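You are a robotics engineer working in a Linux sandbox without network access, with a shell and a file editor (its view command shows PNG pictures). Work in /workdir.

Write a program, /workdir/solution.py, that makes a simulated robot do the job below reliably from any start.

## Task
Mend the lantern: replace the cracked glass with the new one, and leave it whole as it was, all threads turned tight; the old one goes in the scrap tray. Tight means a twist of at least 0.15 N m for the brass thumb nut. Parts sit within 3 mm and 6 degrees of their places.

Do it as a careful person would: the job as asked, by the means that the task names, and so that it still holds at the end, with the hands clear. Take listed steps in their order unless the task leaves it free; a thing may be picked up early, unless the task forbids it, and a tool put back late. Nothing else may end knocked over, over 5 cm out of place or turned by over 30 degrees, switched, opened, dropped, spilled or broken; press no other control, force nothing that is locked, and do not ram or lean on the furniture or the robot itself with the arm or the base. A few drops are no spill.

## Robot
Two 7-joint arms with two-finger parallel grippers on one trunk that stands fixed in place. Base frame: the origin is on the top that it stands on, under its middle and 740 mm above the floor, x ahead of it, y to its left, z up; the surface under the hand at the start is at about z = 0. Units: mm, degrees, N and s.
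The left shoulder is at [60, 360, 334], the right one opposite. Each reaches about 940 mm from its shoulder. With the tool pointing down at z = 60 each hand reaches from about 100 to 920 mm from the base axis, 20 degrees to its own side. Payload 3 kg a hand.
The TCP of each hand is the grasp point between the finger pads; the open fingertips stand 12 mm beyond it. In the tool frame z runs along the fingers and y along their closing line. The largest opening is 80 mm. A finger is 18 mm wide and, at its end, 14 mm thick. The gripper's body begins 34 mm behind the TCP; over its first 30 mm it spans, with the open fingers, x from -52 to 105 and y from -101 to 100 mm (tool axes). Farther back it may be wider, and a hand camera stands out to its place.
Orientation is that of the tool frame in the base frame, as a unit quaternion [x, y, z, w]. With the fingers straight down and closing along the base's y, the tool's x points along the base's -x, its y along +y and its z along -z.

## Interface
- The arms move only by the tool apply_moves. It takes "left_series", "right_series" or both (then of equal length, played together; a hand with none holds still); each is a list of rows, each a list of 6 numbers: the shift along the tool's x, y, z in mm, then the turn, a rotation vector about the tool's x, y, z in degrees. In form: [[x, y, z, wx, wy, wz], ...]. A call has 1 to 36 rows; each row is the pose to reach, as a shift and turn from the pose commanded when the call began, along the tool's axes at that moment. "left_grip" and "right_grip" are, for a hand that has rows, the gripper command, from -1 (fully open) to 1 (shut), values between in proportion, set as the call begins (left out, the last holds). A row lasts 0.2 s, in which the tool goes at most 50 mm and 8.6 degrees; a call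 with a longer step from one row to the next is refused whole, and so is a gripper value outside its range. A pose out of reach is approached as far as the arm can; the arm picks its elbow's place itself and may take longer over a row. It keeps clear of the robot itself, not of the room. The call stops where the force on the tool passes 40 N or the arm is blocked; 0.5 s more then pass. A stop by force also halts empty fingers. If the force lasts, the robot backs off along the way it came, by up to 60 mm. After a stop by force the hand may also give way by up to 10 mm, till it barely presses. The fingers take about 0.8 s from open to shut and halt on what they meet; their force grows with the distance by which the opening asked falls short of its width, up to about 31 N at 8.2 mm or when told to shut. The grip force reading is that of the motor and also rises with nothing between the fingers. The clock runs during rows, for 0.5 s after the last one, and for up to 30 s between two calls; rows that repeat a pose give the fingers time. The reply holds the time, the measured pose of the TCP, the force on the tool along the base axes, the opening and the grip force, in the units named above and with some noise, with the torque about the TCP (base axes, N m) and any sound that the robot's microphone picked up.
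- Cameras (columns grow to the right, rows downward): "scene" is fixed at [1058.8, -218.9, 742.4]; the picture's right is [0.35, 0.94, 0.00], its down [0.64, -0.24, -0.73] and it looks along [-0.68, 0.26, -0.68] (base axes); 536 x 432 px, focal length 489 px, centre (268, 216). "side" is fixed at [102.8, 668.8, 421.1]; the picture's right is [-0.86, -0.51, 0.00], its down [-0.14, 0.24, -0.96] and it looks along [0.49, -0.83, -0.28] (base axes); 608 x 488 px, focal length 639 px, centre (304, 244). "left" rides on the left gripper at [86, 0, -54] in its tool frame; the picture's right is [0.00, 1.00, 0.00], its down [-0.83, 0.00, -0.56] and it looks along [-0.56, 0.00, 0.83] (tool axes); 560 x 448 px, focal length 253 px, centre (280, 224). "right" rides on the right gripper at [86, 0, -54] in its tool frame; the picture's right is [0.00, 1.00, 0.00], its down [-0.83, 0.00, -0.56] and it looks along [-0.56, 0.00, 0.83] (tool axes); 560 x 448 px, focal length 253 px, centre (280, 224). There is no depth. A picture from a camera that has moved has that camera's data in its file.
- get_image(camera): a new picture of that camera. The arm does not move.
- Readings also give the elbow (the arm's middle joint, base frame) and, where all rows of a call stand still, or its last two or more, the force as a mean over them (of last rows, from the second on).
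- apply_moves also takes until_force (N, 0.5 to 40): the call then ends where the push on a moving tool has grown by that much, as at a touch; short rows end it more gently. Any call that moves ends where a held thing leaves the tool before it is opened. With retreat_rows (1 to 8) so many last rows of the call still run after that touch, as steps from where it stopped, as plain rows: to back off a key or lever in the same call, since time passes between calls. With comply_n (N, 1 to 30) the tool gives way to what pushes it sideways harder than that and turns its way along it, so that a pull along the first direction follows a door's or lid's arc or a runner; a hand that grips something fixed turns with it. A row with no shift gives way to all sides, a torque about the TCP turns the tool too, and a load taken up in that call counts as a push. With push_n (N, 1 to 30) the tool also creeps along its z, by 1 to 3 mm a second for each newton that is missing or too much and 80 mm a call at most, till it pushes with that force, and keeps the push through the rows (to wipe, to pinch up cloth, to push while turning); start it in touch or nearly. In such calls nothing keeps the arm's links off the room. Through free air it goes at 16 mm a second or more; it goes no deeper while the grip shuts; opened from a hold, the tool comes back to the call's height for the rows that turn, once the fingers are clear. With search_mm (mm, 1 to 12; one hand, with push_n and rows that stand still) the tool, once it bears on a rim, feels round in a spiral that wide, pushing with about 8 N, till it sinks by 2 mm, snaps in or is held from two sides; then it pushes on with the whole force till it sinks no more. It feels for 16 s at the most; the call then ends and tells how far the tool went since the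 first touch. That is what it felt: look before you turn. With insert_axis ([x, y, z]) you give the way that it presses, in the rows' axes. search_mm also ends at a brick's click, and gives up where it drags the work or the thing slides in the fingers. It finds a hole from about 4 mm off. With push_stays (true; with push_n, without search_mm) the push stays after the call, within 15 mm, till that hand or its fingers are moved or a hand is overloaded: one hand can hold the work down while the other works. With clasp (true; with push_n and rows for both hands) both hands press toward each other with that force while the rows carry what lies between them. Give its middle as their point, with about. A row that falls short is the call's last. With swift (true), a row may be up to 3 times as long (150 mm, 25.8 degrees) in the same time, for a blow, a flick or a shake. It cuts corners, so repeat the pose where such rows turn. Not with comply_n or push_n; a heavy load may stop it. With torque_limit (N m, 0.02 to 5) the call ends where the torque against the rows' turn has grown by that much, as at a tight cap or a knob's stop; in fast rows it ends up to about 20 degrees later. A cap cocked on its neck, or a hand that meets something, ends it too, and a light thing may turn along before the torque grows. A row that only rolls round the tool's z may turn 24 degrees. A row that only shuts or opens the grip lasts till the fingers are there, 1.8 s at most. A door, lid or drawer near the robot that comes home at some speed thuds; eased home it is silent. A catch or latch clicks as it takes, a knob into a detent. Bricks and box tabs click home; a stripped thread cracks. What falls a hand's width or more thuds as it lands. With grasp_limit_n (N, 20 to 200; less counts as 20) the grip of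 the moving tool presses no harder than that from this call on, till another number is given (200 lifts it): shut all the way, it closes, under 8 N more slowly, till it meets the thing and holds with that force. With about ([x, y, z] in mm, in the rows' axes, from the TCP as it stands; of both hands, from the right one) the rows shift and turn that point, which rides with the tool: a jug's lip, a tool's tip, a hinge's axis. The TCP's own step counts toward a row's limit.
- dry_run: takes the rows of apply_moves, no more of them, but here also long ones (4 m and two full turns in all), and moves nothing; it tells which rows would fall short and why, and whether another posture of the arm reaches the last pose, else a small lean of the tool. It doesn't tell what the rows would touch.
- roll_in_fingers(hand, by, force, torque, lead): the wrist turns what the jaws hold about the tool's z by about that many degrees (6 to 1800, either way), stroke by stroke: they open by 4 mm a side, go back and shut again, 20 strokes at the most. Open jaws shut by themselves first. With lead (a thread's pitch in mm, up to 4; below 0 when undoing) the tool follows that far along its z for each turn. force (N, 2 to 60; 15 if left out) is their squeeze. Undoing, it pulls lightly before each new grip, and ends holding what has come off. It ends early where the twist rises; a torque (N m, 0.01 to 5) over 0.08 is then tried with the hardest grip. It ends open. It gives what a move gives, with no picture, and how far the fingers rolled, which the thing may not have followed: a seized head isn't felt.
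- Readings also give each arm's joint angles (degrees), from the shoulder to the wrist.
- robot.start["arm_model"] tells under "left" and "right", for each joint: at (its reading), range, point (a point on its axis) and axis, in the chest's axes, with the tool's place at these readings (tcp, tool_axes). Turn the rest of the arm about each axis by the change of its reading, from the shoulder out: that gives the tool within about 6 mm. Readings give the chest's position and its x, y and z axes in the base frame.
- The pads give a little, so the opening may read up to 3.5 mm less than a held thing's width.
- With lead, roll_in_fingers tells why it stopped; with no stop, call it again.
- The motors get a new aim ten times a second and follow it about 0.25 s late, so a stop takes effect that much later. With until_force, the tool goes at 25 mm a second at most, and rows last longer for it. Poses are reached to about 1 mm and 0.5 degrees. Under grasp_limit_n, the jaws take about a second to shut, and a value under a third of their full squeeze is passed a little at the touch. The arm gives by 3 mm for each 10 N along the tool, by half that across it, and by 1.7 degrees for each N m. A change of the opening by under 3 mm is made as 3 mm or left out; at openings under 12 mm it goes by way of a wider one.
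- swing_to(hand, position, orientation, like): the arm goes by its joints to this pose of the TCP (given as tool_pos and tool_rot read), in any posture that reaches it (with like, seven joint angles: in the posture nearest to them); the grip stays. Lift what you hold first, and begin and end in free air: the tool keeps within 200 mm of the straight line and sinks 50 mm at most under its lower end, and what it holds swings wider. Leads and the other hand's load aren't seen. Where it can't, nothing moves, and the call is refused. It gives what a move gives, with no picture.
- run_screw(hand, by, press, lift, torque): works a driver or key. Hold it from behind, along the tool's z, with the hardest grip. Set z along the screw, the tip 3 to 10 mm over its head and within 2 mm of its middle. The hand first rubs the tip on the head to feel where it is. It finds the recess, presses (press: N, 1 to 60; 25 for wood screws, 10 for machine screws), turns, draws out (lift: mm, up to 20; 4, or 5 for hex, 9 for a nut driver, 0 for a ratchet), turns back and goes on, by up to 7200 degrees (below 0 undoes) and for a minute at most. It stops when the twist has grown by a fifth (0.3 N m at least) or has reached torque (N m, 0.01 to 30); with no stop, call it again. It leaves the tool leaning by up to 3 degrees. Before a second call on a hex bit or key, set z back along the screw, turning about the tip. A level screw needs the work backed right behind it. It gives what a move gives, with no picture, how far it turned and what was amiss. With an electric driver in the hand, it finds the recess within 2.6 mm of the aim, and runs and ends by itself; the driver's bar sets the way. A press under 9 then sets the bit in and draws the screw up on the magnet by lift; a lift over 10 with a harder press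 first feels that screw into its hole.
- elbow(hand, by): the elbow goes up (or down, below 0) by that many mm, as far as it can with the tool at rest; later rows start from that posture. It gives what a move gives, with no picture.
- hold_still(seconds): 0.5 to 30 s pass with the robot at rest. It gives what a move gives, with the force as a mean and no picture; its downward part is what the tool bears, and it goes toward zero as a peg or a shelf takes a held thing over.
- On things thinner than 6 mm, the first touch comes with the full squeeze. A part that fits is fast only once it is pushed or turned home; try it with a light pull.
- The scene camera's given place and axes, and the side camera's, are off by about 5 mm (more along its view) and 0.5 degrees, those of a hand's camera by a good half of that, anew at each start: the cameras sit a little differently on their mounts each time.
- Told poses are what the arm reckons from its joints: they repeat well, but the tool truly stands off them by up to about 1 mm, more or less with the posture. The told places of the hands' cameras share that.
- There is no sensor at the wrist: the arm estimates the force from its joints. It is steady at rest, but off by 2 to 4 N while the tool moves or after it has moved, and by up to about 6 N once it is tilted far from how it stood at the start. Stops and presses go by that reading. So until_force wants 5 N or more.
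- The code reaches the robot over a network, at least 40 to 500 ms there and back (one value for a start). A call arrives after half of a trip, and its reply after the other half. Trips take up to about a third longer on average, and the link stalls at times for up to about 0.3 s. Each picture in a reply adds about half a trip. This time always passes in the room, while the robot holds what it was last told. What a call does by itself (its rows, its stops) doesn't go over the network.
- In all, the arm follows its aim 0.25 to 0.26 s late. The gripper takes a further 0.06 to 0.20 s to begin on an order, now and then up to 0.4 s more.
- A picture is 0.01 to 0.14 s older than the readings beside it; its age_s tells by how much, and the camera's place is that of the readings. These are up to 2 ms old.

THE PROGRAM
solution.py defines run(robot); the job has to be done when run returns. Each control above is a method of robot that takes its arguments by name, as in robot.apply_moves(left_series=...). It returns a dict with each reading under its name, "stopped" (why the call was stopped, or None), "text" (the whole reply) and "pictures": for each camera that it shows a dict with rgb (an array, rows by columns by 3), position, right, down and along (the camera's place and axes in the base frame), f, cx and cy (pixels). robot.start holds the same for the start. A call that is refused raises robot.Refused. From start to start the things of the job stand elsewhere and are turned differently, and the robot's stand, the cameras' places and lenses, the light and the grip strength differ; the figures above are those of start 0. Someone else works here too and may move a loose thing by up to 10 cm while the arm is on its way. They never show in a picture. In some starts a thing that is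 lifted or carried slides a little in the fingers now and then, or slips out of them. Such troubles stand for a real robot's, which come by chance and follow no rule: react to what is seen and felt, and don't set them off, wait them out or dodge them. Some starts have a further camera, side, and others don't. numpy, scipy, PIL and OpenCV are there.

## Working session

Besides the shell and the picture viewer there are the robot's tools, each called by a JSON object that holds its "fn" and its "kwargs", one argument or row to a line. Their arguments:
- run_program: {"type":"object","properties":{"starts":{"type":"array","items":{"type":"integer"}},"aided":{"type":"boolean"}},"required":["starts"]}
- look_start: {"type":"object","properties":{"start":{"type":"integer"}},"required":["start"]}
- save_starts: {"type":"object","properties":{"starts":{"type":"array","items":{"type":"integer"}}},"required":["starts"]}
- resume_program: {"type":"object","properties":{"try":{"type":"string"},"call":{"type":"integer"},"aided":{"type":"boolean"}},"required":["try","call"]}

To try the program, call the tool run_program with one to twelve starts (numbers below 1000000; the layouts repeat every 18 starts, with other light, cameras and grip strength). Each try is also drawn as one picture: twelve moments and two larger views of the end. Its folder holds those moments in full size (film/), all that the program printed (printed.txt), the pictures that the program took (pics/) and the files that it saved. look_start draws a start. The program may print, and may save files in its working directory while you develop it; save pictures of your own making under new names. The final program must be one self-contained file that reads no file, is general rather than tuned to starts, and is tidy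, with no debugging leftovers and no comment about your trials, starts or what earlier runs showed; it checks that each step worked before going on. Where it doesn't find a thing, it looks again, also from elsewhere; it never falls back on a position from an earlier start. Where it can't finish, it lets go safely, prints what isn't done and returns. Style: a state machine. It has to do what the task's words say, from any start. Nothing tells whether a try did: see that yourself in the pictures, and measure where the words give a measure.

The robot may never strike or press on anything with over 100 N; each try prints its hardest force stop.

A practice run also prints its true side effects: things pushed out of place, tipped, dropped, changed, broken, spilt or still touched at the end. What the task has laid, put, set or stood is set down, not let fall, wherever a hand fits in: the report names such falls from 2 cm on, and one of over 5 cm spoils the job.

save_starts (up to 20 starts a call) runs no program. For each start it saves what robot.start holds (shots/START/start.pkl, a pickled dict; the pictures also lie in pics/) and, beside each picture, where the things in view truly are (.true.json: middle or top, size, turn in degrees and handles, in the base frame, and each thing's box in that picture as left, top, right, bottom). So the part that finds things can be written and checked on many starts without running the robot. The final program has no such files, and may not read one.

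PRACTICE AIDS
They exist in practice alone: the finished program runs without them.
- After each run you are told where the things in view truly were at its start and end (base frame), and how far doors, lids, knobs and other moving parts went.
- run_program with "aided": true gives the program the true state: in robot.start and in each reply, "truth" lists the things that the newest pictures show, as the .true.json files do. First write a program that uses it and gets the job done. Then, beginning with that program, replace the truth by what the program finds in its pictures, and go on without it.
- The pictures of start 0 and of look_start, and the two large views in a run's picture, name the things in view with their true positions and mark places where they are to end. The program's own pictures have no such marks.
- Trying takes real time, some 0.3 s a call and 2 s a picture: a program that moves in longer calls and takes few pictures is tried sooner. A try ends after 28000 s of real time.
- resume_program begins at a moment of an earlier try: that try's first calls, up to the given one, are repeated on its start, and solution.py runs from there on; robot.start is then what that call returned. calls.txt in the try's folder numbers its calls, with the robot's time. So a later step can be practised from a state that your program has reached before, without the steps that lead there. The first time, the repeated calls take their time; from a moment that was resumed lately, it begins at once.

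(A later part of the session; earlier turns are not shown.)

View /workdir/v/a.png

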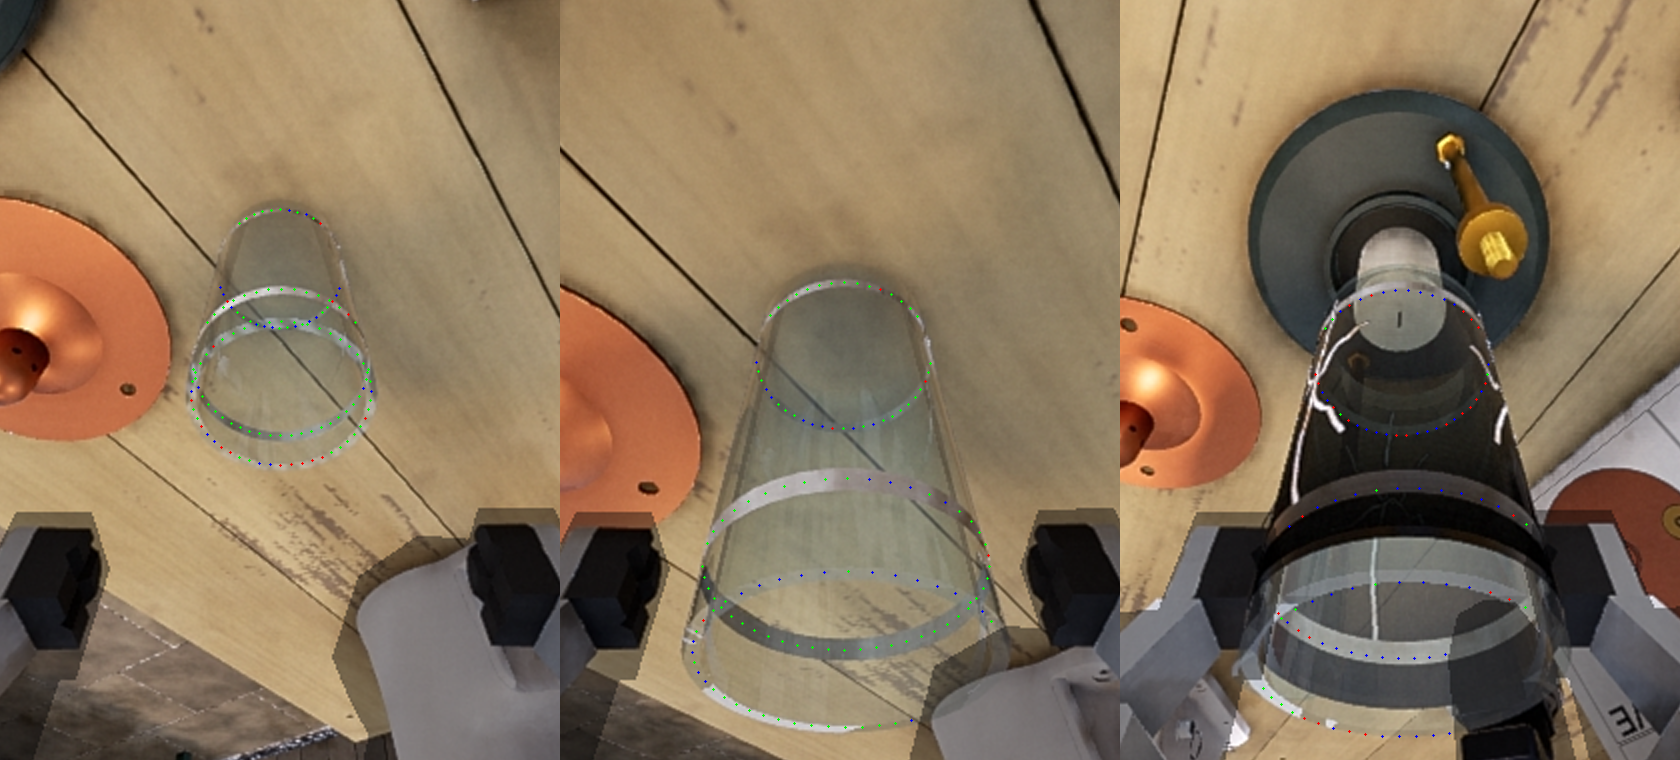

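```bash
cd /workdir; ls; ls dev runs | head -80; wc -l dev/p*.py; cat dev/p0_head.py dev/p1_view.py
```

```text
dev
pics
runs
shots
solution.py
start0
v
dev:
ba.py
build.py
e1.py
e10.py
e2.py
e3.py
e4.py
e5.py
e6.py
e7.py
e8.py
e9.py
e9lib.py
geo.py
mont.py
p0_head.py
p1_view.py
p2_find.py
p3_arm.py
p4_job.py
p9_dev.py
sh.py
t1.py
t2.py
vw.py
xlib.py

runs:
002_start0
003_start0
004_start0
005_start0
006_start0
007_start0
008_start0
009_start0
010_start19
010_start20
010_start21
010_start22
010_start23
010_start25
010_start27
010_start29
010_start31
010_start32
010_start34
010_start35
011_start7
012_start0
012_start11
012_start7
013_start0
013_start11
013_start3
013_start5
  105 dev/p0_head.py
  290 dev/p1_view.py
  187 dev/p2_find.py
  237 dev/p3_arm.py
  673 dev/p4_job.py
   88 dev/p9_dev.py
 1580 total
"""Mend the lantern: nuts off, roof off, old glass to the tray, new glass in, roof on, nuts tight.

Lengths are in mm and angles in degrees, in the base frame unless said otherwise.  The "yaw" of a
hand that points down is the direction in which its camera looks.
"""
from collections import Counter, namedtuple
from enum import Enum

import cv2
import numpy as np
from scipy import ndimage
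from scipy.spatial.transform import Rotation

# The parts.  A part's own frame has its origin in the middle of its underside.
FOOT_R, FOOT_EDGE, FOOT_H = 70.8, 10.0, 18.0
SEAT_R, SEAT_TOP, CANDLE_R, CANDLE_TOP = 33.0, 26.0, 18.0, 76.0
ROD_OFFSET, ROD_R, COLLAR_R, COLLAR_TOP, THREAD_TOP, ROD_TOP = 55.0, 3.0, 8.0, 128.0, 137.0, 142.0
ROOF_R, ROOF_T, ROOF_HOLE_R, CHIMNEY_R, CHIMNEY_TOP, ROOF_H = 70.8, 3.0, 4.1, 14.0, 47.0, 65.0
NUT_R, NUT_H, NUT_HOLE_R, PITCH = 12.6, 12.0, 3.1, 1.0
NUT_SEAT = COLLAR_TOP + ROOF_T
GLASS_R, GLASS_BORE_R, GLASS_H, GLASS_BANDS = 28.0, 24.3, 110.0, ((15.0, 20.0), (91.4, 96.4))
TRAY_SIZE, TRAY_FLOOR, TRAY_H = (150.0, 130.0), 4.0, 35.0
LEAFLET_SIZE = (420.0, 193.0, 265.0)

UP = np.array([0.0, 0.0, 1.0])


# ---------------------------------------------------------------------------------- geometry

def wrap(angle):
    return (angle + 180.0) % 360.0 - 180.0


def heading(angle):
    """Level unit vector(s) at the given angle(s)."""
    a = np.radians(angle)
    return np.stack([np.cos(a), np.sin(a), np.zeros_like(a)], -1)


def bearing(vector):
    return np.degrees(np.arctan2(vector[..., 1], vector[..., 0]))


def length(vector):
    return np.linalg.norm(vector, axis=-1)


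def at_height(point, z):
    return np.array([point[0], point[1], z], float)


def turn(rotation_vector):
    return Rotation.from_rotvec(rotation_vector, degrees=True).as_matrix()


def ring(radius, z, count, centre=(0.0, 0.0)):
    return at_height(centre, z) + radius * heading(np.arange(count) * 360.0 / count)


def grid(centre, reach, step):
    """Points of a level square grid about a centre."""
    ticks = np.arange(-reach, reach + step / 2, step)
    x, y = np.meshgrid(ticks + centre[0], ticks + centre[1], indexing="ij")
    return np.stack([x.ravel(), y.ravel(), np.zeros(x.size)], -1)


class Pose:
    """A place and an orientation."""

    def __init__(self, place, axes=None):
        self.place = np.array(place, float)
        self.axes = np.eye(3) if axes is None else np.array(axes, float)

    @staticmethod
    def upright(place, yaw=0.0):
        return Pose(place, turn(yaw * UP))

    @staticmethod
    def downward(place, yaw):
        """The pose of a hand that points straight down."""
        return Pose(place, turn(yaw * UP) @ np.diag([-1.0, 1.0, -1.0]))

    def __call__(self, points):
        return np.asarray(points) @ self.axes.T + self.place

    def __mul__(self, other):
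        return Pose(self(other.place), self.axes @ other.axes)

    def inverse(self):
        return Pose(-self.place @ self.axes, self.axes.T)

    def shifted(self, by):
        return Pose(self.place + by, self.axes)

    def raised(self, by):
        return self.shifted(by * UP)

    @property
    def yaw(self):
        return float(bearing(self.axes[:, 1]) - 90.0)

    @property
    def tilt(self):
        return float(np.degrees(np.arccos(np.clip(self.axes[2, 2], -1, 1))))


# ---------------------------------------------------------------------------------- pictures

# Mixes of red, green and blue that are high on a material and low on what lies round it.
CHANNELS = {"brass": (0, 1, -1), "copper": (1, -1, 0), "not copper": (-1, 1, 0), "iron": (-1, 0, 0.5),
            "dark": (-0.5, -0.5, 0), "frost": (-0.5, 0, 1)}


def log_colour(rgb):
    """Redness, yellowness and brightness, as logarithms."""
    logs = np.log(cv2.GaussianBlur(rgb, (0, 0), 0.7) + 8.0)
    return np.dstack([logs[..., 0] - logs[..., 1], logs[..., 1] - logs[..., 2], logs.mean(-1)])


def wood_colour(rgb):
    """The commonest yellowish colour of a picture: the table's, under this camera's cast."""
    colours = log_colour(rgb.astype(np.float32)).reshape(-1, 3)
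    counts, reds, yellows = np.histogram2d(colours[:, 0], colours[:, 1], (40, 24), ((-0.1, 0.3), (0.2, 0.44)))
    i, j = np.unravel_index(ndimage.gaussian_filter(counts, 1.5).argmax(), counts.shape)
    near = length(colours[:, :2] - [reds[i], yellows[j]]) < 0.04
    return np.median(colours[near], axis=0) if near.any() else np.array([0.13, 0.3, 5.0])


class Camera:
    """What is learnt about a camera: the error of its told mount, and the table's colour in it."""

    def __init__(self):
        self.mount = np.zeros(6)
        self.wood = None
        self.calibrated = False


class View:
    """A picture, with the robot's limbs (two ends and a radius each), and the hand that carries its camera."""

    def __init__(self, picture, camera, limbs=(), tool=None, opening=0.0):
        self.rgb = picture["rgb"].astype(np.float32)
        axes = np.array([picture["right"], picture["down"], picture["along"]]).T
        self.told = Pose(picture["position"], Rotation.from_matrix(axes).as_matrix())
        self.focal = picture["f"]
        self.centre = np.array([picture["cx"], picture["cy"]]) - 0.5
        self.camera, self.limbs, self.tool, self.opening = camera, limbs, tool, opening
        self.wood = wood_colour(self.rgb) if camera.wood is None else camera.wood
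        self.maps = {}

    def eye(self, mount=None):
        mount = self.camera.mount if mount is None else mount
        return self.told * Pose(mount[:3], turn(mount[3:]))

    def project(self, points, mount=None):
        seen = self.eye(mount).inverse()(points)
        return seen[..., :2] / np.maximum(seen[..., 2:], 1e-3) * self.focal + self.centre

    def onto_plane(self, pixels, z):
        eye = self.eye()
        flat = (np.asarray(pixels, float) - self.centre) / self.focal
        rays = np.concatenate([flat, np.ones(flat.shape[:-1] + (1,))], -1) @ eye.axes.T
        return eye.place + rays * ((z - eye.place[2]) / np.minimum(rays[..., 2:], -1e-3))

    def map(self, name):
        if name not in self.maps:
            self.maps[name] = np.ascontiguousarray(self.make_map(name), np.float32)
        return self.maps[name]

    def make_map(self, name):
        if name in CHANNELS:
            return cv2.GaussianBlur(self.rgb @ np.float32(CHANNELS[name]), (0, 0), 0.6)
        if name == "colour":
            return log_colour(self.rgb) - self.wood
        if name == "open":
            return self.open_area()
        red, yellow, bright = np.moveaxis(self.map("colour"), -1, 0)
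        if name == "is wood":
            return (abs(red - 0.01) < 0.08) & (abs(yellow - 0.03) < 0.1) & (bright > -0.9)
        if name == "is copper":
            return (red > 0.11) & (yellow < red + 0.15) & (yellow > -0.15)
        if name == "is no copper":
            return 1.0 - self.map("is copper")
        if name == "is smoky":
            return (bright < -0.5) & (red < 0.03)
        if name == "is brass":
            return (yellow > 0.3) & (yellow > red + 0.2)
        if name == "is dark":
            return (bright < -0.45) & (red < 0.0) & (yellow < -0.1)
        if name == "is grey":
            return (yellow < -0.19) & (red < 0.02)
        if name == "is paper":
            return (yellow < -0.17) & (red < 0.02) & (bright > -0.3)
        if name == "streak":
            blue = np.log(self.map("frost").clip(-20) + 80.0)
            hat = cv2.morphologyEx(blue, cv2.MORPH_TOPHAT, cv2.getStructuringElement(cv2.MORPH_ELLIPSE, (9, 9)))
            return cv2.GaussianBlur(np.clip(hat / 0.25, 0.0, 1.0), (0, 0), 1.2)
        raise KeyError(name)

    def open_area(self):
        """One where the picture is not hidden by the robot."""
        ball = np.r_[ring(1.0, 0.0, 8), ring(0.7, 0.7, 6), ring(0.7, -0.7, 6)]
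        bodies = [(np.linspace(start, end, 4)[:, None] + radius * ball).reshape(-1, 3) for start, end, radius in self.limbs]
        if self.tool is not None:
            gap, slack = self.opening / 2, 0.5 if self.camera.calibrated else 6.0
            boxes = [((-9, 9), (side * gap, side * (gap + 14)), (-10, 12)) for side in (-1, 1)]
            boxes += [((-11, 11), (side * (gap + 4), side * (gap + 30)), (-45, -10)) for side in (-1, 1)]
            boxes += [((-30, 22), (-100, 100), (-50, -36))]
            for box in boxes:
                spans = [(min(span) - slack, max(span) + slack) for span in box]
                bodies.append(self.tool(np.stack(np.meshgrid(*spans), -1).reshape(-1, 3)))
        area = np.zeros(self.rgb.shape[:2], np.uint8)
        area[2:-2, 2:-2] = 1
        for points in bodies:
            points = points[self.eye().inverse()(points)[:, 2] > 10.0]
            if len(points):
                cv2.fillConvexPoly(area, cv2.convexHull(self.project(points).astype(np.int32)), 0)
        return area

    def read(self, name, pixels, method=cv2.INTER_LINEAR):
        """A map's values at pixels (an array of any shape by 2); zero outside the picture."""
        count = int(np.prod(pixels.shape[:-1]))
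        flat = np.zeros((-(-count // 1024) * 1024, 2), np.float32)
        flat[:count] = pixels.reshape(-1, 2).clip(-99, 9999)
        values = cv2.remap(self.map(name), flat.reshape(-1, 1024, 2), None, method)
        return values.ravel()[:count].reshape(pixels.shape[:-1])


def share(views, name, points):
    """For each row of points: the mean of a map over those in sight, and what part of them is in sight."""
    total = sightings = 0.0
    for view in views:
        pixels = view.project(points)
        in_sight = view.read("open", pixels)
        total = total + view.read(name, pixels) * in_sight
        sightings = sightings + in_sight
    seen = np.minimum(sightings, 1.0).mean(-1)
    return (total / np.maximum(sightings, 1.0)).mean(-1) / np.maximum(seen, 0.4), seen


# ---------------------------------------------------------------------------------- fitting outlines

# An edge belongs to an upright cylinder: its outline round both ends ("rim") or its two sides
# ("wall"), with the channel higher inside; or a stripe of any colour round its wall ("band") or on
# its top ("lip").  A solid hides what lies behind it.  A shape is taken as seen when, in each
# channel, the share of the edges in sight that match is enough.
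Edge = namedtuple("Edge", "kind channel x radius bottom top count")
Solid = namedtuple("Solid", "x radius bottom top")
Shape = namedtuple("Shape", "edges solids enough")
Matches = namedtuple("Matches", "points pixels normals found slack channels")
Fit = namedtuple("Fit", "pose support good")

NUT = Shape([Edge("rim", "brass", 0, NUT_R, NUT_H, NUT_H, 48),
             Edge("rim", "dark", 0, NUT_HOLE_R, NUT_H, NUT_H, 12)], [], 0.55)
ROD_TIP = Shape([Edge("wall", "brass", 0, ROD_R, NUT_SEAT + 2, ROD_TOP - 3, 24)], [], 0.6)
ROOF = Shape([Edge("rim", "copper", 0, ROOF_R, 0, ROOF_T, 90)]
             + [Edge("rim", "not copper", x, ROOF_HOLE_R, ROOF_T, ROOF_T, 20) for x in (-ROD_OFFSET, ROD_OFFSET)],
             [Solid(0, CHIMNEY_R + 1, 10, CHIMNEY_TOP), Solid(0, 9, CHIMNEY_TOP, ROOF_H), Solid(0, 24, 5, 10)], 0.4)
GLASS = Shape([Edge("band", "any", 0, GLASS_R, low, high, 48) for low, high in GLASS_BANDS]
              + [Edge("lip", "any", 0, GLASS_R, GLASS_H, GLASS_H, 48)], [], 0.3)


def lantern_shape(roof, nuts, glass):
    """The lantern with or without roof and glass.  nuts gives for each rod the height of its nut, or None."""
    edges, solids = [Edge("rim", "iron", 0, FOOT_R, 0, FOOT_EDGE, 72)], [Solid(0, CANDLE_R + 2, FOOT_H, CANDLE_TOP)]
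    if glass:
        solids.append(Solid(0, GLASS_R + 2, FOOT_H, COLLAR_TOP))
    if roof:
        solids += [Solid(s.x, s.radius, s.bottom + COLLAR_TOP, s.top + COLLAR_TOP) for s in ROOF.solids]
        solids.append(Solid(0, ROOF_R + 2, COLLAR_TOP, NUT_SEAT - 1))
    if nuts == [NUT_SEAT, NUT_SEAT]:
        edges.append(Edge("rim", "copper", 0, ROOF_R, COLLAR_TOP, NUT_SEAT, 60))
    for x, z in zip((ROD_OFFSET, -ROD_OFFSET), nuts):
        if z is not None:
            edges.append(Edge("rim", "brass", x, NUT_R, z + NUT_H, z + NUT_H, 40))
        elif roof:
            edges.append(ROD_TIP.edges[0]._replace(x=x))
        else:
            edges.append(Edge("rim", "brass", x, COLLAR_R, COLLAR_TOP - 4.7, COLLAR_TOP, 40))
            solids.append(Solid(x, ROD_R + 0.5, COLLAR_TOP + 1, ROD_TOP))
    return Shape(edges, solids, 0.5)


def outline(edge, eye):
    """Points of an edge as seen from an eye, with tangents and the way outward (a stripe's half width)."""
    centre, angles = np.array([edge.x, 0.0, 0.0]), np.arange(edge.count) * 360.0 / edge.count
    if edge.kind == "wall":
        graze = np.degrees(np.arccos(min(edge.radius / length((eye - centre)[:2]), 1.0)))
        radial = heading(bearing(eye - centre) + graze * np.resize([1, -1], edge.count))
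        heights = np.linspace(edge.bottom, edge.top, edge.count)[:, None] * UP
        return centre + edge.radius * radial + heights, np.tile(UP, (edge.count, 1)), radial
    radial = heading(angles)
    base, tangent = centre + edge.radius * radial, np.cross(UP, radial)
    if edge.kind == "rim":
        facing = ((eye - base) * radial).sum(-1) > 0
        return base + np.where(facing, edge.bottom, edge.top)[:, None] * UP, tangent, radial
    half = ((edge.top - edge.bottom) * UP + (edge.kind == "lip") * (GLASS_R - GLASS_BORE_R) * radial) / 2
    return base + edge.top * UP - half, tangent, half


def hidden(points, eye, solids):
    behind = np.zeros(len(points), bool)
    rise = eye[2] - points[:, 2]
    for solid in solids:
        for z in np.linspace(solid.bottom, solid.top, 6):
            part = (z - points[:, 2]) / np.where(abs(rise) < 1e-6, 1e-6, rise)
            crossing = points + part[:, None] * (eye - points)
            behind |= (part > 0) & (part < 1) & (np.hypot(crossing[:, 0] - solid.x, crossing[:, 1]) < solid.radius)
    return behind


def edge_strength(view, edge, places, normals, widths):
    """How much an edge shows at places in a picture (points by steps by 2)."""
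    def fall(name, at):
        return (view.read(name, at - 0.8 * normals[:, None], cv2.INTER_CUBIC)
                - view.read(name, at + 0.8 * normals[:, None], cv2.INTER_CUBIC))
    if edge.channel != "any":
        return fall(edge.channel, places)
    half = (normals * np.maximum(widths, 1.2)[:, None])[:, None]
    first, second = (np.stack([fall(name, places + side * half) for name in ("dark", "frost")], -1) for side in (-1, 1))
    return (length(first - second) - 0.7 * length(first + second)) / 2


def find_edges(view, shape, pose, mount, reach):
    """Looks across the expected edges for the real ones."""
    eye = pose.inverse()(view.eye(mount).place)
    steps = np.arange(-reach - 0.5, reach + 0.51, 0.5)
    results = []
    for edge in shape.edges:
        points, tangent, outward = outline(edge, eye)
        pixels = view.project(pose(points), mount)
        along = view.project(pose(points + 0.1 * tangent), mount) - pixels
        normals = along[:, ::-1] * [1, -1] / np.maximum(length(along), 1e-9)[:, None]
        out = ((view.project(pose(points + outward), mount) - pixels) * normals).sum(-1)
        normals *= np.sign(out)[:, None]
        keep = (view.read("open", pixels) > 0.99) & ~hidden(points, eye, shape.solids)
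        keep &= abs(out) > (0.6 if edge.channel == "any" else 0.1)
        if not keep.any():
            continue
        points, pixels, normals = points[keep], pixels[keep], normals[keep]
        strength = edge_strength(view, edge, pixels[:, None] + steps[:, None] * normals[:, None], normals, abs(out[keep]))
        peak = (strength[:, 1:-1] * np.exp(-0.5 * (steps[1:-1] / reach) ** 2)).argmax(-1) + 1
        before, top, after = (strength[np.arange(len(peak)), peak + k] for k in (-1, 0, 1))
        offset = steps[peak] + (0.25 * (before - after) / np.minimum(before - 2 * top + after, -1e-6)).clip(-0.5, 0.5)
        found = (top > 5.0) & (top >= 0.93 * np.maximum(before, after))
        slack = np.maximum(0.6 * view.focal / length(points - eye), 1.0)
        results.append((points, pixels + offset[:, None] * normals, normals, found, slack, [edge.channel] * len(found)))
    return Matches(*[np.concatenate(column) for column in zip(*results)]) if results else None


def fit(views, shape, pose, freedom, reach=8.0, camera=None):
    """Moves a pose till the shape's edges lie on those in the views.

    freedom says how far the pose may be off: three shifts and three turns along the part's own axes.
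    With a camera, its mount is fitted too.
    """
    spread = np.r_[freedom, [10.0] * 3 + [1.0] * 3 if camera else [0.0] * 6]
    free = np.flatnonzero(spread)
    values = np.r_[np.zeros(6), camera.mount if camera else np.zeros(6)]

    def unpack(v):
        return pose * Pose(v[:3], turn(v[3:6])), v[6:] if camera else None

    def misses(v, sights):
        moved, mount = unpack(v)
        return np.concatenate([((view.project(moved(m.points), mount) - m.pixels) * m.normals).sum(-1) for view, m in sights])

    for width in (reach, reach, max(reach / 2, 2.5), max(reach / 4, 2.5), 2.5):
        sights = [(view, find_edges(view, shape, *unpack(values), width)) for view in views]
        sights = [sight for sight in sights if sight[1]]
        if not sights:
            return Fit(pose, 0.0, False)
        found = np.concatenate([m.found for _, m in sights])
        for softness in (1.0, 0.6, 0.3, 0.2):
            miss = misses(values, sights)
            slopes = np.stack([(misses(values + 0.01 * np.eye(12)[k], sights) - miss) / 0.01 for k in free], -1)
            weighted = slopes.T * (found / (1.0 + (miss / (softness * width)) ** 2))
            prior = 1.0 / spread[free] ** 2
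            values[free] -= np.linalg.solve(weighted @ slopes + np.diag(prior), weighted @ miss + prior * values[free])
    match = found & (abs(misses(values, sights)) < np.concatenate([m.slack for _, m in sights]))
    channels = np.concatenate([m.channels for _, m in sights])
    support = min([match[channels == name].mean() for name in set(channels) if (channels == name).sum() >= 10], default=0.0)
    good = support >= shape.enough and len(match) >= 0.2 * sum(edge.count for edge in shape.edges)
    if camera and good:
        camera.mount, camera.calibrated = values[6:], True
    return Fit(unpack(values)[0], float(support), good)


def best_fit(views, shape, poses, freedom, reach=8.0):
    return max((fit(views, shape, pose, freedom, reach) for pose in poses), key=lambda result: (result.good, result.support))


STANDING = (20, 20, 0, 0, 0, 0)
STANDING_TURNED = (20, 20, 0, 0, 0, 20)
SCREWED = (10, 10, 10, 0, 0, 0)
```

```bash
cd /workdir; cat dev/p2_find.py dev/p3_arm.py
```

```text
# ---------------------------------------------------------------------------------- finding things

WORK_CENTRE, WORK_REACH = np.array([350.0, 0.0, 0.0]), 700.0


def best_place(score, centre, reach, step, yaws=(0.0,), allowed=None):
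    """The allowed upright pose with the highest score(places, yaw): on a grid, then on a finer one."""
    best = (0.0, at_height(centre, 0), 0.0)
    places, yaw_step = grid(centre, reach, step), (yaws[1] - yaws[0] if len(yaws) > 1 else 0.0)
    for _ in range(2):
        places = places[allowed(places)] if allowed else places
        for yaw in yaws if len(places) else ():
            values = score(places, yaw)
            if values.max() > best[0]:
                best = (float(values.max()), places[values.argmax()], float(yaw))
        places = grid(best[1], step, step / 4)
        yaws = np.unique(best[2] + yaw_step * np.linspace(-1, 1, 9))
    return Pose.upright(best[1], best[2]), best[0]


def toward_eye(view, places, radius, z, angles):
    """Points round each place, at the given angles from the side that faces the camera."""
    return places[:, None] + radius * heading(bearing(view.eye().place - places)[:, None] + angles) + z * UP


def find_lantern(views, centre=WORK_CENTRE, reach=WORK_REACH):
    """The closed lantern: a copper disc of the roof's size with the dark foot showing beneath it."""
    def score(places, _):
        total = 0.0
        for view in views:
            inside = share([view], "is copper", places[:, None] + ring(58, NUT_SEAT, 20))[0]
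            outside = share([view], "is copper", places[:, None] + ring(90, NUT_SEAT, 20))[0]
            foot = share([view], "is dark", toward_eye(view, places, 62, 12, np.linspace(-40, 40, 6)))[0]
            total = total + (inside - outside).clip(0) * (0.25 + 0.75 * foot)
        return total
    return best_place(score, centre, reach, 10.0)


def find_foot(views, centre, reach):
    """The lantern in any state, by its dark foot with the table round it."""
    def score(places, _):
        total = 0.0
        for view in views:
            side = np.linspace(-70, 70, 12)
            inside = share([view], "is dark", toward_eye(view, places, 64, 12, side))[0]
            outside = share([view], "is dark", toward_eye(view, places, 82, 0, side))[0]
            total = total + (inside - outside).clip(0)
        return total / len(views)
    return best_place(score, centre, reach, 6.0)


def find_rod_line(views, place, z, name="is brass", size=7.0):
    """The yaw (of two opposite ones) at which a material shows at both rods' places."""
    yaws = np.arange(0.0, 180.0, 1.0)
    patch = np.r_[ring(0, z, 1), ring(size / 2, z, 6), ring(size, z, 8)]
    values = sum(share(views, name, at_height(place, 0) + side * ROD_OFFSET * heading(yaws)[:, None] + patch)[0]
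                 for side in (-1, 1))
    return float(yaws[ndimage.gaussian_filter1d(values, 2.0, mode="wrap").argmax()])


def rectangle(half_x, half_y, z, count):
    """Points along the sides of a rectangle, short of its corners."""
    t, one = np.linspace(-0.8, 0.8, count), np.ones(count)
    sides = np.concatenate([np.c_[t, one], np.c_[t, -one], np.c_[one, t], np.c_[-one, t]])
    return np.c_[sides * [half_x, half_y], np.full(len(sides), z)]


def find_tray(views, centre, reach, allowed):
    """A grey rectangle of the tray's size with the table round it."""
    x, y = TRAY_SIZE[0] / 2, TRAY_SIZE[1] / 2
    inside = np.r_[rectangle(x - 9, y - 9, TRAY_H, 4), rectangle(x / 2, y / 2, 20, 2)]
    outside = np.r_[rectangle(x + 12, y + 12, TRAY_H, 4), rectangle(x + 12, y + 12, 0, 4)]

    def score(places, yaw):
        spin = Pose.upright(np.zeros(3), yaw)
        grey, seen = share(views, "is grey", places[:, None] + spin(inside))
        return grey * share(views, "is wood", places[:, None] + spin(outside))[0] * seen
    return best_place(score, centre, reach, 14.0, np.arange(0.0, 180.0, 20.0), allowed)


def find_leaflet(views, lantern):
    """The leaning sheet, by its white border and the table before it.  It faces along its own -y."""
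    width, depth, height = LEAFLET_SIZE

    def face(across, up):
        across, up = np.broadcast_arrays(across, up)
        return np.stack([across * width / 2, (up - 0.5) * depth, up * height], -1)

    along, rising = np.linspace(-0.9, 0.9, 8), np.linspace(0.1, 0.9, 5)
    inside = np.r_[face(along, 0.05), face(-0.93, rising), face(0.93, rising), face(along[::2], 0.5)]
    before = face(along, 0.0) - [0, 14, 0]
    beside = np.r_[face(-1.08, rising), face(1.08, rising)]

    def score(places, yaw):
        spin = Pose.upright(np.zeros(3), yaw)
        fronts = [view for view in views if (view.eye().place - lantern.place) @ spin([0, -height, depth]) > 0]
        faces_lantern = (lantern.place - places) @ spin.axes[:, 1] < -depth / 2 - FOOT_R
        values = np.zeros(len(places))
        if fronts and faces_lantern.any():
            chosen = places[faces_lantern, None]
            white, seen = share(fronts, "is paper", chosen + spin(inside))
            values[faces_lantern] = ((white - 0.6 * share(fronts, "is paper", chosen + spin(beside))[0]).clip(0)
                                     * share(fronts, "is wood", chosen + spin(before))[0] * seen)
        return values
    return best_place(score, lantern.place, 420.0, 16.0, np.arange(0.0, 360.0, 8.0))


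def find_new_glass(views, centre, reach, allowed):
    """Upright: thin pale rings, one over the other, with the table round them."""
    rings = [(GLASS_R, np.mean(band)) for band in GLASS_BANDS] + [(GLASS_R - 2, GLASS_H)]
    on = np.concatenate([ring(radius, z, 14) for radius, z in rings])
    beside = np.concatenate([ring(radius + 10, z, 14) for radius, z in rings])
    around = np.r_[ring(GLASS_R + 16, 0, 8), ring(GLASS_R + 16, GLASS_H, 8)]

    def score(places, _):
        streak, seen = share(views, "streak", places[:, None] + on)
        wood = share(views, "is wood", places[:, None] + around)[0]
        return (streak - share(views, "streak", places[:, None] + beside)[0]) * (wood / 0.6).clip(0, 1) * seen
    return best_place(score, centre, reach, 4.0, allowed=allowed)


def find_old_glass(views, centre, reach, allowed):
    """Upright: a dark column of the glass's size."""
    def score(places, _):
        total = 0.0
        for view in views:
            def wall(radius, angles):
                return np.concatenate([toward_eye(view, places, radius, z, angles) for z in (6, 30, 60, 90)], 1)
            total = total + (share([view], "is smoky", wall(GLASS_R - 4, np.array([-75, -30, 30, 75])))[0]
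                             - share([view], "is smoky", wall(GLASS_R + 8, np.array([-75, 75])))[0]).clip(0)
        return total / len(views)
    return best_place(score, centre, reach, 4.0, allowed=allowed)


def find_disc(views, name, radius, z, centre, reach, allowed):
    """A level disc of one material, with none of it close round it."""
    inside, outside = ring(0.7 * radius, z, 12), ring(1.1 * radius + 7, z, 12)

    def score(places, _):
        within, seen = share(views, name, places[:, None] + inside)
        return (within - share(views, name, places[:, None] + outside)[0]) * seen
    return best_place(score, centre, reach, radius / 4 if radius < 30 else 8.0, allowed=allowed)


def find_nut(views, centre, reach, allowed):
    return find_disc(views, "is brass", NUT_R, NUT_H, centre, reach, allowed)


def find_roof(views, centre, reach, allowed):
    pose, score = find_disc(views, "is copper", ROOF_R, ROOF_T, centre, reach, allowed)
    place = fit(views, ROOF._replace(edges=ROOF.edges[:1]), pose, STANDING, 16.0).pose.place
    return Pose.upright(place, find_rod_line(views, place, ROOF_T, "is no copper", 2.5)), score


class TableMap:
    """Where the views show bare table, and how far each place is from anything else."""
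    REACH, STEP = 600.0, 5.0

    def __init__(self, views, centre):
        self.corner = centre[:2] - self.REACH
        places = grid(centre, self.REACH, self.STEP)
        side = int(round(np.sqrt(len(places))))
        self.places = places.reshape(side, side, 3)
        wood = np.zeros((side, side), bool)
        for view in views:
            seen = share([view], "is wood", places[:, None])[0].reshape(side, side)
            wood |= ndimage.uniform_filter(seen, 5) > 0.55
        self.wood = ndimage.binary_opening(wood, iterations=3)
        labels, count = ndimage.label(self.wood)
        if count:
            self.wood = labels == np.bincount(labels[self.wood]).argmax()
        hull = np.zeros((side, side), np.uint8)
        if self.wood.any():
            cv2.fillConvexPoly(hull, cv2.convexHull(np.argwhere(self.wood)[:, ::-1].astype(np.int32)), 1)
        self.to_edge = ndimage.distance_transform_edt(np.pad(hull, 1))[1:-1, 1:-1] * self.STEP

    def lookup(self, table, places):
        cells = np.round((np.asarray(places)[..., :2] - self.corner) / self.STEP).astype(int).clip(0, len(table) - 1)
        return table[cells[..., 0], cells[..., 1]]

    def edge_distance(self, places):
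        return self.lookup(self.to_edge, places)

    def bare(self, places):
        return self.lookup(self.wood, places)



# ---------------------------------------------------------------------------------- clearance

# What stands in the room: a rectangle widened by a radius, whose top rises from front to back.
Block = namedtuple("Block", "pose half_x half_y radius front back")


def post(place, radius, top):
    return Block(Pose.upright(at_height(place, 0)), 0.0, 0.0, radius, top, top)


def lift_needed(discs, blocks, margin):
    """How far level discs (x, y, z, radius) must rise to clear the blocks; below 0 where they do."""
    floor = np.full(discs.shape[:-1], -1000.0)
    reach = discs[..., 3] + margin
    for block in blocks:
        local = block.pose.inverse()(discs[..., :3])
        near = length((abs(local[..., :2]) - [block.half_x, block.half_y]).clip(0)) < block.radius + reach
        part = ((local[..., 1] + reach + block.half_y) / max(2 * block.half_y, 1.0)).clip(0, 1)
        floor = np.where(near, np.maximum(floor, block.front + (block.back - block.front) * part), floor)
    return (floor + 0.6 * margin - discs[..., 2]).max(-1)


# ---------------------------------------------------------------------------------- the arms

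class Trouble(Exception):
    """A step did not work."""


def line(start, end, step, turn_step=7.5):
    """Poses along the straight way from a pose (left out) to another."""
    shift = end.place - start.place
    rotation = Rotation.from_matrix(end.axes @ start.axes.T).as_rotvec(degrees=True)
    count = int(max(length(shift) / step, length(rotation) / turn_step)) + 1
    return [Pose(start.place + t * shift, turn(t * rotation) @ start.axes) for t in np.arange(1, count + 1) / count]


class Arm:
    """One arm with its hand and camera.  The aim is the pose last commanded."""
    UPPER_ARM, FOREARM, WRIST_BACK, WRIST_UP = 326.6, 392.8, 88.0, 207.0
    MAX_ROWS, WIDE, MARGIN = 36, 80.0, 14.0

    def __init__(self, robot, readings, side):
        self.robot, self.readings, self.side = robot, readings, side
        self.outward = 1.0 if side == "left" else -1.0
        model = readings["arm_model"][side]
        self.shoulder = Pose(readings["chest position"], np.array(readings["chest axes"]).T)(model["point"][1])
        self.roll_range = model["range"][6]
        self.camera, self.aim, self.load, self.parked = Camera(), self.pose, None, None

    def reading(self, name):
        return np.array(self.readings[f"{self.side}_{name}"], float)

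    @property
    def pose(self):
        return Pose(self.reading("tool_pos"), Rotation.from_quat(self.reading("tool_rot")).as_matrix())

    @property
    def opening(self):
        return float(self.reading("grip_width"))

    def polar(self, place):
        """Distance and direction of a place from the shoulder, seen from above."""
        offset = at_height(place, 0) - at_height(self.shoulder, 0)
        return float(length(offset)), float(bearing(offset))

    def roll(self, pose):
        """About what the last joint reads at a pose."""
        middle = np.mean(self.roll_range)
        return middle + wrap(self.outward * (pose.yaw - self.polar(pose.place)[1]) - middle)

    def wrist(self, pose):
        return pose([0, 0, -self.WRIST_UP]) - self.WRIST_BACK * heading(self.polar(pose.place)[1])

    def spans(self, pose):
        """Whether a pose lies in the arm's range, the rest of the robot left aside."""
        return (self.polar(pose.place)[0] > 270 and 265 < length(self.wrist(pose) - self.shoulder) < 700
                and self.roll_range[0] + 3 < self.roll(pose) < self.roll_range[1] - 3)

    def limbs(self, whole):
        """The arm's fixed column or all of it, and its load, as they hide things in pictures."""
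        foot, elbow, wrist = at_height(self.shoulder, 40), self.reading("elbow"), self.wrist(self.pose)
        limbs = [(foot - [30, 0, 0], foot, 95), (at_height(foot, 100), self.shoulder, 80)]
        if whole:
            limbs += [(self.shoulder, elbow, 80), (elbow, wrist, 70), (wrist, self.pose([0, 0, -60]), 90)]
        return limbs

    def discs(self, pose, opening):
        """The underside of hand, forearm and load at a pose."""
        hand = [(0, side * (opening / 2 + out), z, radius) for side in (-1, 1) for out, z, radius in ((7, 12, 11), (17, -10, 14))]
        hand += [(0, y, -34, 32) for y in np.linspace(-69, 69, 5)]
        hand += [(-26, 0, -34, 26), (55, 0, -34, 26), (80, 0, -34, 26), (0, 0, -80, 60)]
        discs = [np.r_[pose(disc[:3]), disc[3]] for disc in hand]
        wrist = self.wrist(pose)
        span = length(self.shoulder - wrist)
        along = (self.shoulder - wrist) / span
        across = (UP - along * along[2]) / length(along[:2])
        cosine = np.clip((self.FOREARM ** 2 + span ** 2 - self.UPPER_ARM ** 2) / (2 * self.FOREARM * span), -1, 1)
        forearm = cosine * along + np.sqrt(1 - cosine ** 2) * across
        discs += [np.r_[wrist + out * forearm - 65 * UP, 55] for out in np.linspace(0, self.FOREARM, 6)]
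        if self.load:
            carried = pose * self.load.held
            sag = self.load.radius * np.sin(np.radians(carried.tilt))
            discs += [np.r_[carried([0, 0, z]) - sag * UP, self.load.radius] for z in np.linspace(0, self.load.height, 3)]
        return np.array(discs)

    def rows(self, poses):
        rows, last = [], np.zeros(3)
        for pose in poses:
            step = self.aim.inverse() * pose
            rotation = Rotation.from_matrix(step.axes).as_rotvec(degrees=True)
            other_way = rotation * (1 - 360.0 / max(length(rotation), 1e-9))
            last = min(rotation, other_way, key=lambda way: length(way - last))
            rows.append([round(float(value), 3) + 0.0 for value in np.r_[step.place, last]])
        return rows

    def call(self, control, **arguments):
        try:
            reply = getattr(self.robot, control)(**arguments)
        except self.robot.Refused as refusal:
            raise Trouble(f"{control} was refused: {refusal}") from refusal
        self.readings.update(reply)
        return reply

    def can(self, poses):
        """Whether the robot itself finds a way through the poses in reach and clear of its body."""
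        chosen = np.unique(np.linspace(0, len(poses) - 1, self.MAX_ROWS).round().astype(int))
        try:
            reply = self.robot.dry_run(**{f"{self.side}_series": self.rows([poses[i] for i in chosen])})
        except self.robot.Refused:
            return False
        return "every row is in reach" in reply["text"]

    def play(self, poses, opening=None, **options):
        """Sends the tool through poses.  Tells whether a limit given in the options ended the move."""
        self.parked, feeling = None, bool(options)
        if opening is not None:
            options[f"{self.side}_grip"] = float(np.clip(1 - 2 * opening / self.WIDE, -1, 1))
        for first in range(0, len(poses), self.MAX_ROWS):
            batch = poses[first:first + self.MAX_ROWS]
            reply = self.call("apply_moves", **{f"{self.side}_series": self.rows(batch)}, **options)
            astray = length(self.pose.place - batch[-1].place) > 8.0
            self.aim = self.pose if reply["stopped"] or astray or "push_n" in options else batch[-1]
            if self.load and not self.load.fits(self.opening):
                raise Trouble(f"the {self.load.name} left the fingers")
            if reply["stopped"] and feeling:
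                return True
            if reply["stopped"] or (astray and not feeling):
                raise Trouble(f"the {self.side} arm did not get there: {reply['stopped'] or 'out of reach'}")
        return False

    def grip(self, opening):
        self.play([self.aim], opening)

    def move(self, goal, step=25.0):
        self.play(line(self.aim, goal, step) + [goal])

    def settle(self, goal):
        """Moves to a pose in free air, and corrects for what the arm falls short."""
        for _ in range(3):
            self.aim = self.pose
            self.move(goal, 15.0)
            if length(self.pose.place - goal.place) < 0.35:
                break

    def feel(self, rise, step, force=6.0):
        """Moves up or down till it meets something, and tells whether it did."""
        return self.play(line(self.aim, self.aim.raised(rise), step), until_force=force)

    def rolled(self, yaw):
        """Poses that only roll the hand from its aim to a yaw."""
        angle = wrap(self.aim.yaw - yaw)
        count = int(abs(angle) / 23.5) + 1
        return [self.aim * Pose(np.zeros(3), turn(angle * t * UP)) for t in np.arange(1, count + 1) / count]

    def route(self, goal, blocks, detour, opening):
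        """Poses from the aim to a goal: round the shoulder, and over the blocks with a margin.

        A load is carried no higher than it has to be; an empty hand stays up till it is there.
        """
        start, step = self.aim, 24.0 if self.load else 36.0
        (r0, a0), (r1, a1) = self.polar(start.place), self.polar(goal.place)
        spin = a1 - a0 + self.outward * (self.roll(goal) - self.roll(start))
        leans = [Rotation.from_matrix(Pose.downward(p.place, p.yaw).axes.T @ p.axes).as_rotvec(degrees=True)
                 for p in (start, goal)]
        way = abs(r1 - r0) + np.pi * abs(detour) + np.radians(abs(a1 - a0)) * (max(r0, r1) + abs(detour))
        count = int(max(way / step, (abs(spin) + length(leans[1] - leans[0])) / 8.0)) + 1
        poses = []
        for t in np.linspace(0, 1, count + 1):
            place = self.shoulder + (r0 + t * (r1 - r0) + detour * np.sin(np.pi * t)) * heading(a0 + t * (a1 - a0))
            z = (min if self.load else max)(start.place[2], goal.place[2])
            poses.append(Pose.downward(at_height(place, z), start.yaw + t * spin)
                         * Pose(np.zeros(3), turn(leans[0] + t * (leans[1] - leans[0]))))
        discs = np.array([self.discs(pose, opening) for pose in poses])
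        lifts = ndimage.maximum_filter1d(lift_needed(discs, blocks, self.MARGIN).clip(0), 3)
        lifts = np.minimum(np.maximum.accumulate(lifts), np.maximum.accumulate(lifts[::-1])[::-1])
        path = [start]
        for pose in [pose.raised(lift) for pose, lift in zip(poses, lifts)] + [goal]:
            rise = pose.place[2] - path[-1].place[2]
            if abs(rise) > 10.0:
                corner = path[-1].raised(rise) if rise > 0 else pose.raised(-rise)
                path += line(path[-1], corner, 1.3 * step, 8.3) + [corner]
            path += line(path[-1], pose, 1.3 * step, 8.3)
        return path[1:] + [goal]

    def plan(self, poses, blocks, opening):
        """A way to the first of some poses from which the others can be reached too, or None."""
        if not all(self.spans(pose) for pose in poses):
            return None
        far = length(poses[0].place[:2] - self.aim.place[:2]) > 80
        paths = [self.route(poses[0], blocks, detour, opening) for detour in ((0, -90, 90, -180) if far else (0,))]
        paths.sort(key=lambda path: max(pose.place[2] for pose in path) + 1.5 * len(path))
        for path in paths:
            if all(self.spans(pose) for pose in path[2:]) and self.can(path + poses[1:]):
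                return path
        return None

    def parkings(self, target):
        """Poses in which this arm leaves a place to the other: off to its side, or in line with the place.

        In line, the bulges of the shoulder stand to both sides of the place and not toward it.
        """
        distance, toward = self.polar(target)
        aside = self.outward * np.clip(self.outward * toward + 95, 10, 50)
        stands = [(aside, 430, 400)]
        if distance < 330:
            stands += [(angle, radius, z) for angle, radius, z in ((wrap(toward + 180), 600, 500), (toward, 500, 700))
                       if -60 < self.outward * angle < 115]
        return [Pose.downward(at_height(self.shoulder + radius * heading(angle), z), angle) for angle, radius, z in stands]

    def park(self, pose):
        self.move(Pose(at_height(self.aim.place, max(self.aim.place[2], 380.0)), self.aim.axes), 36.0)
        posture = [float(-self.outward * pose.yaw), 0.0, 0.0, 100.0, 0.0, 70.0, 0.0]
        self.call("swing_to", hand=self.side, position=pose.place.tolist(),
                  orientation=Rotation.from_matrix(pose.axes).as_quat().tolist(), like=posture)
        self.aim, self.parked = self.pose, pose
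```

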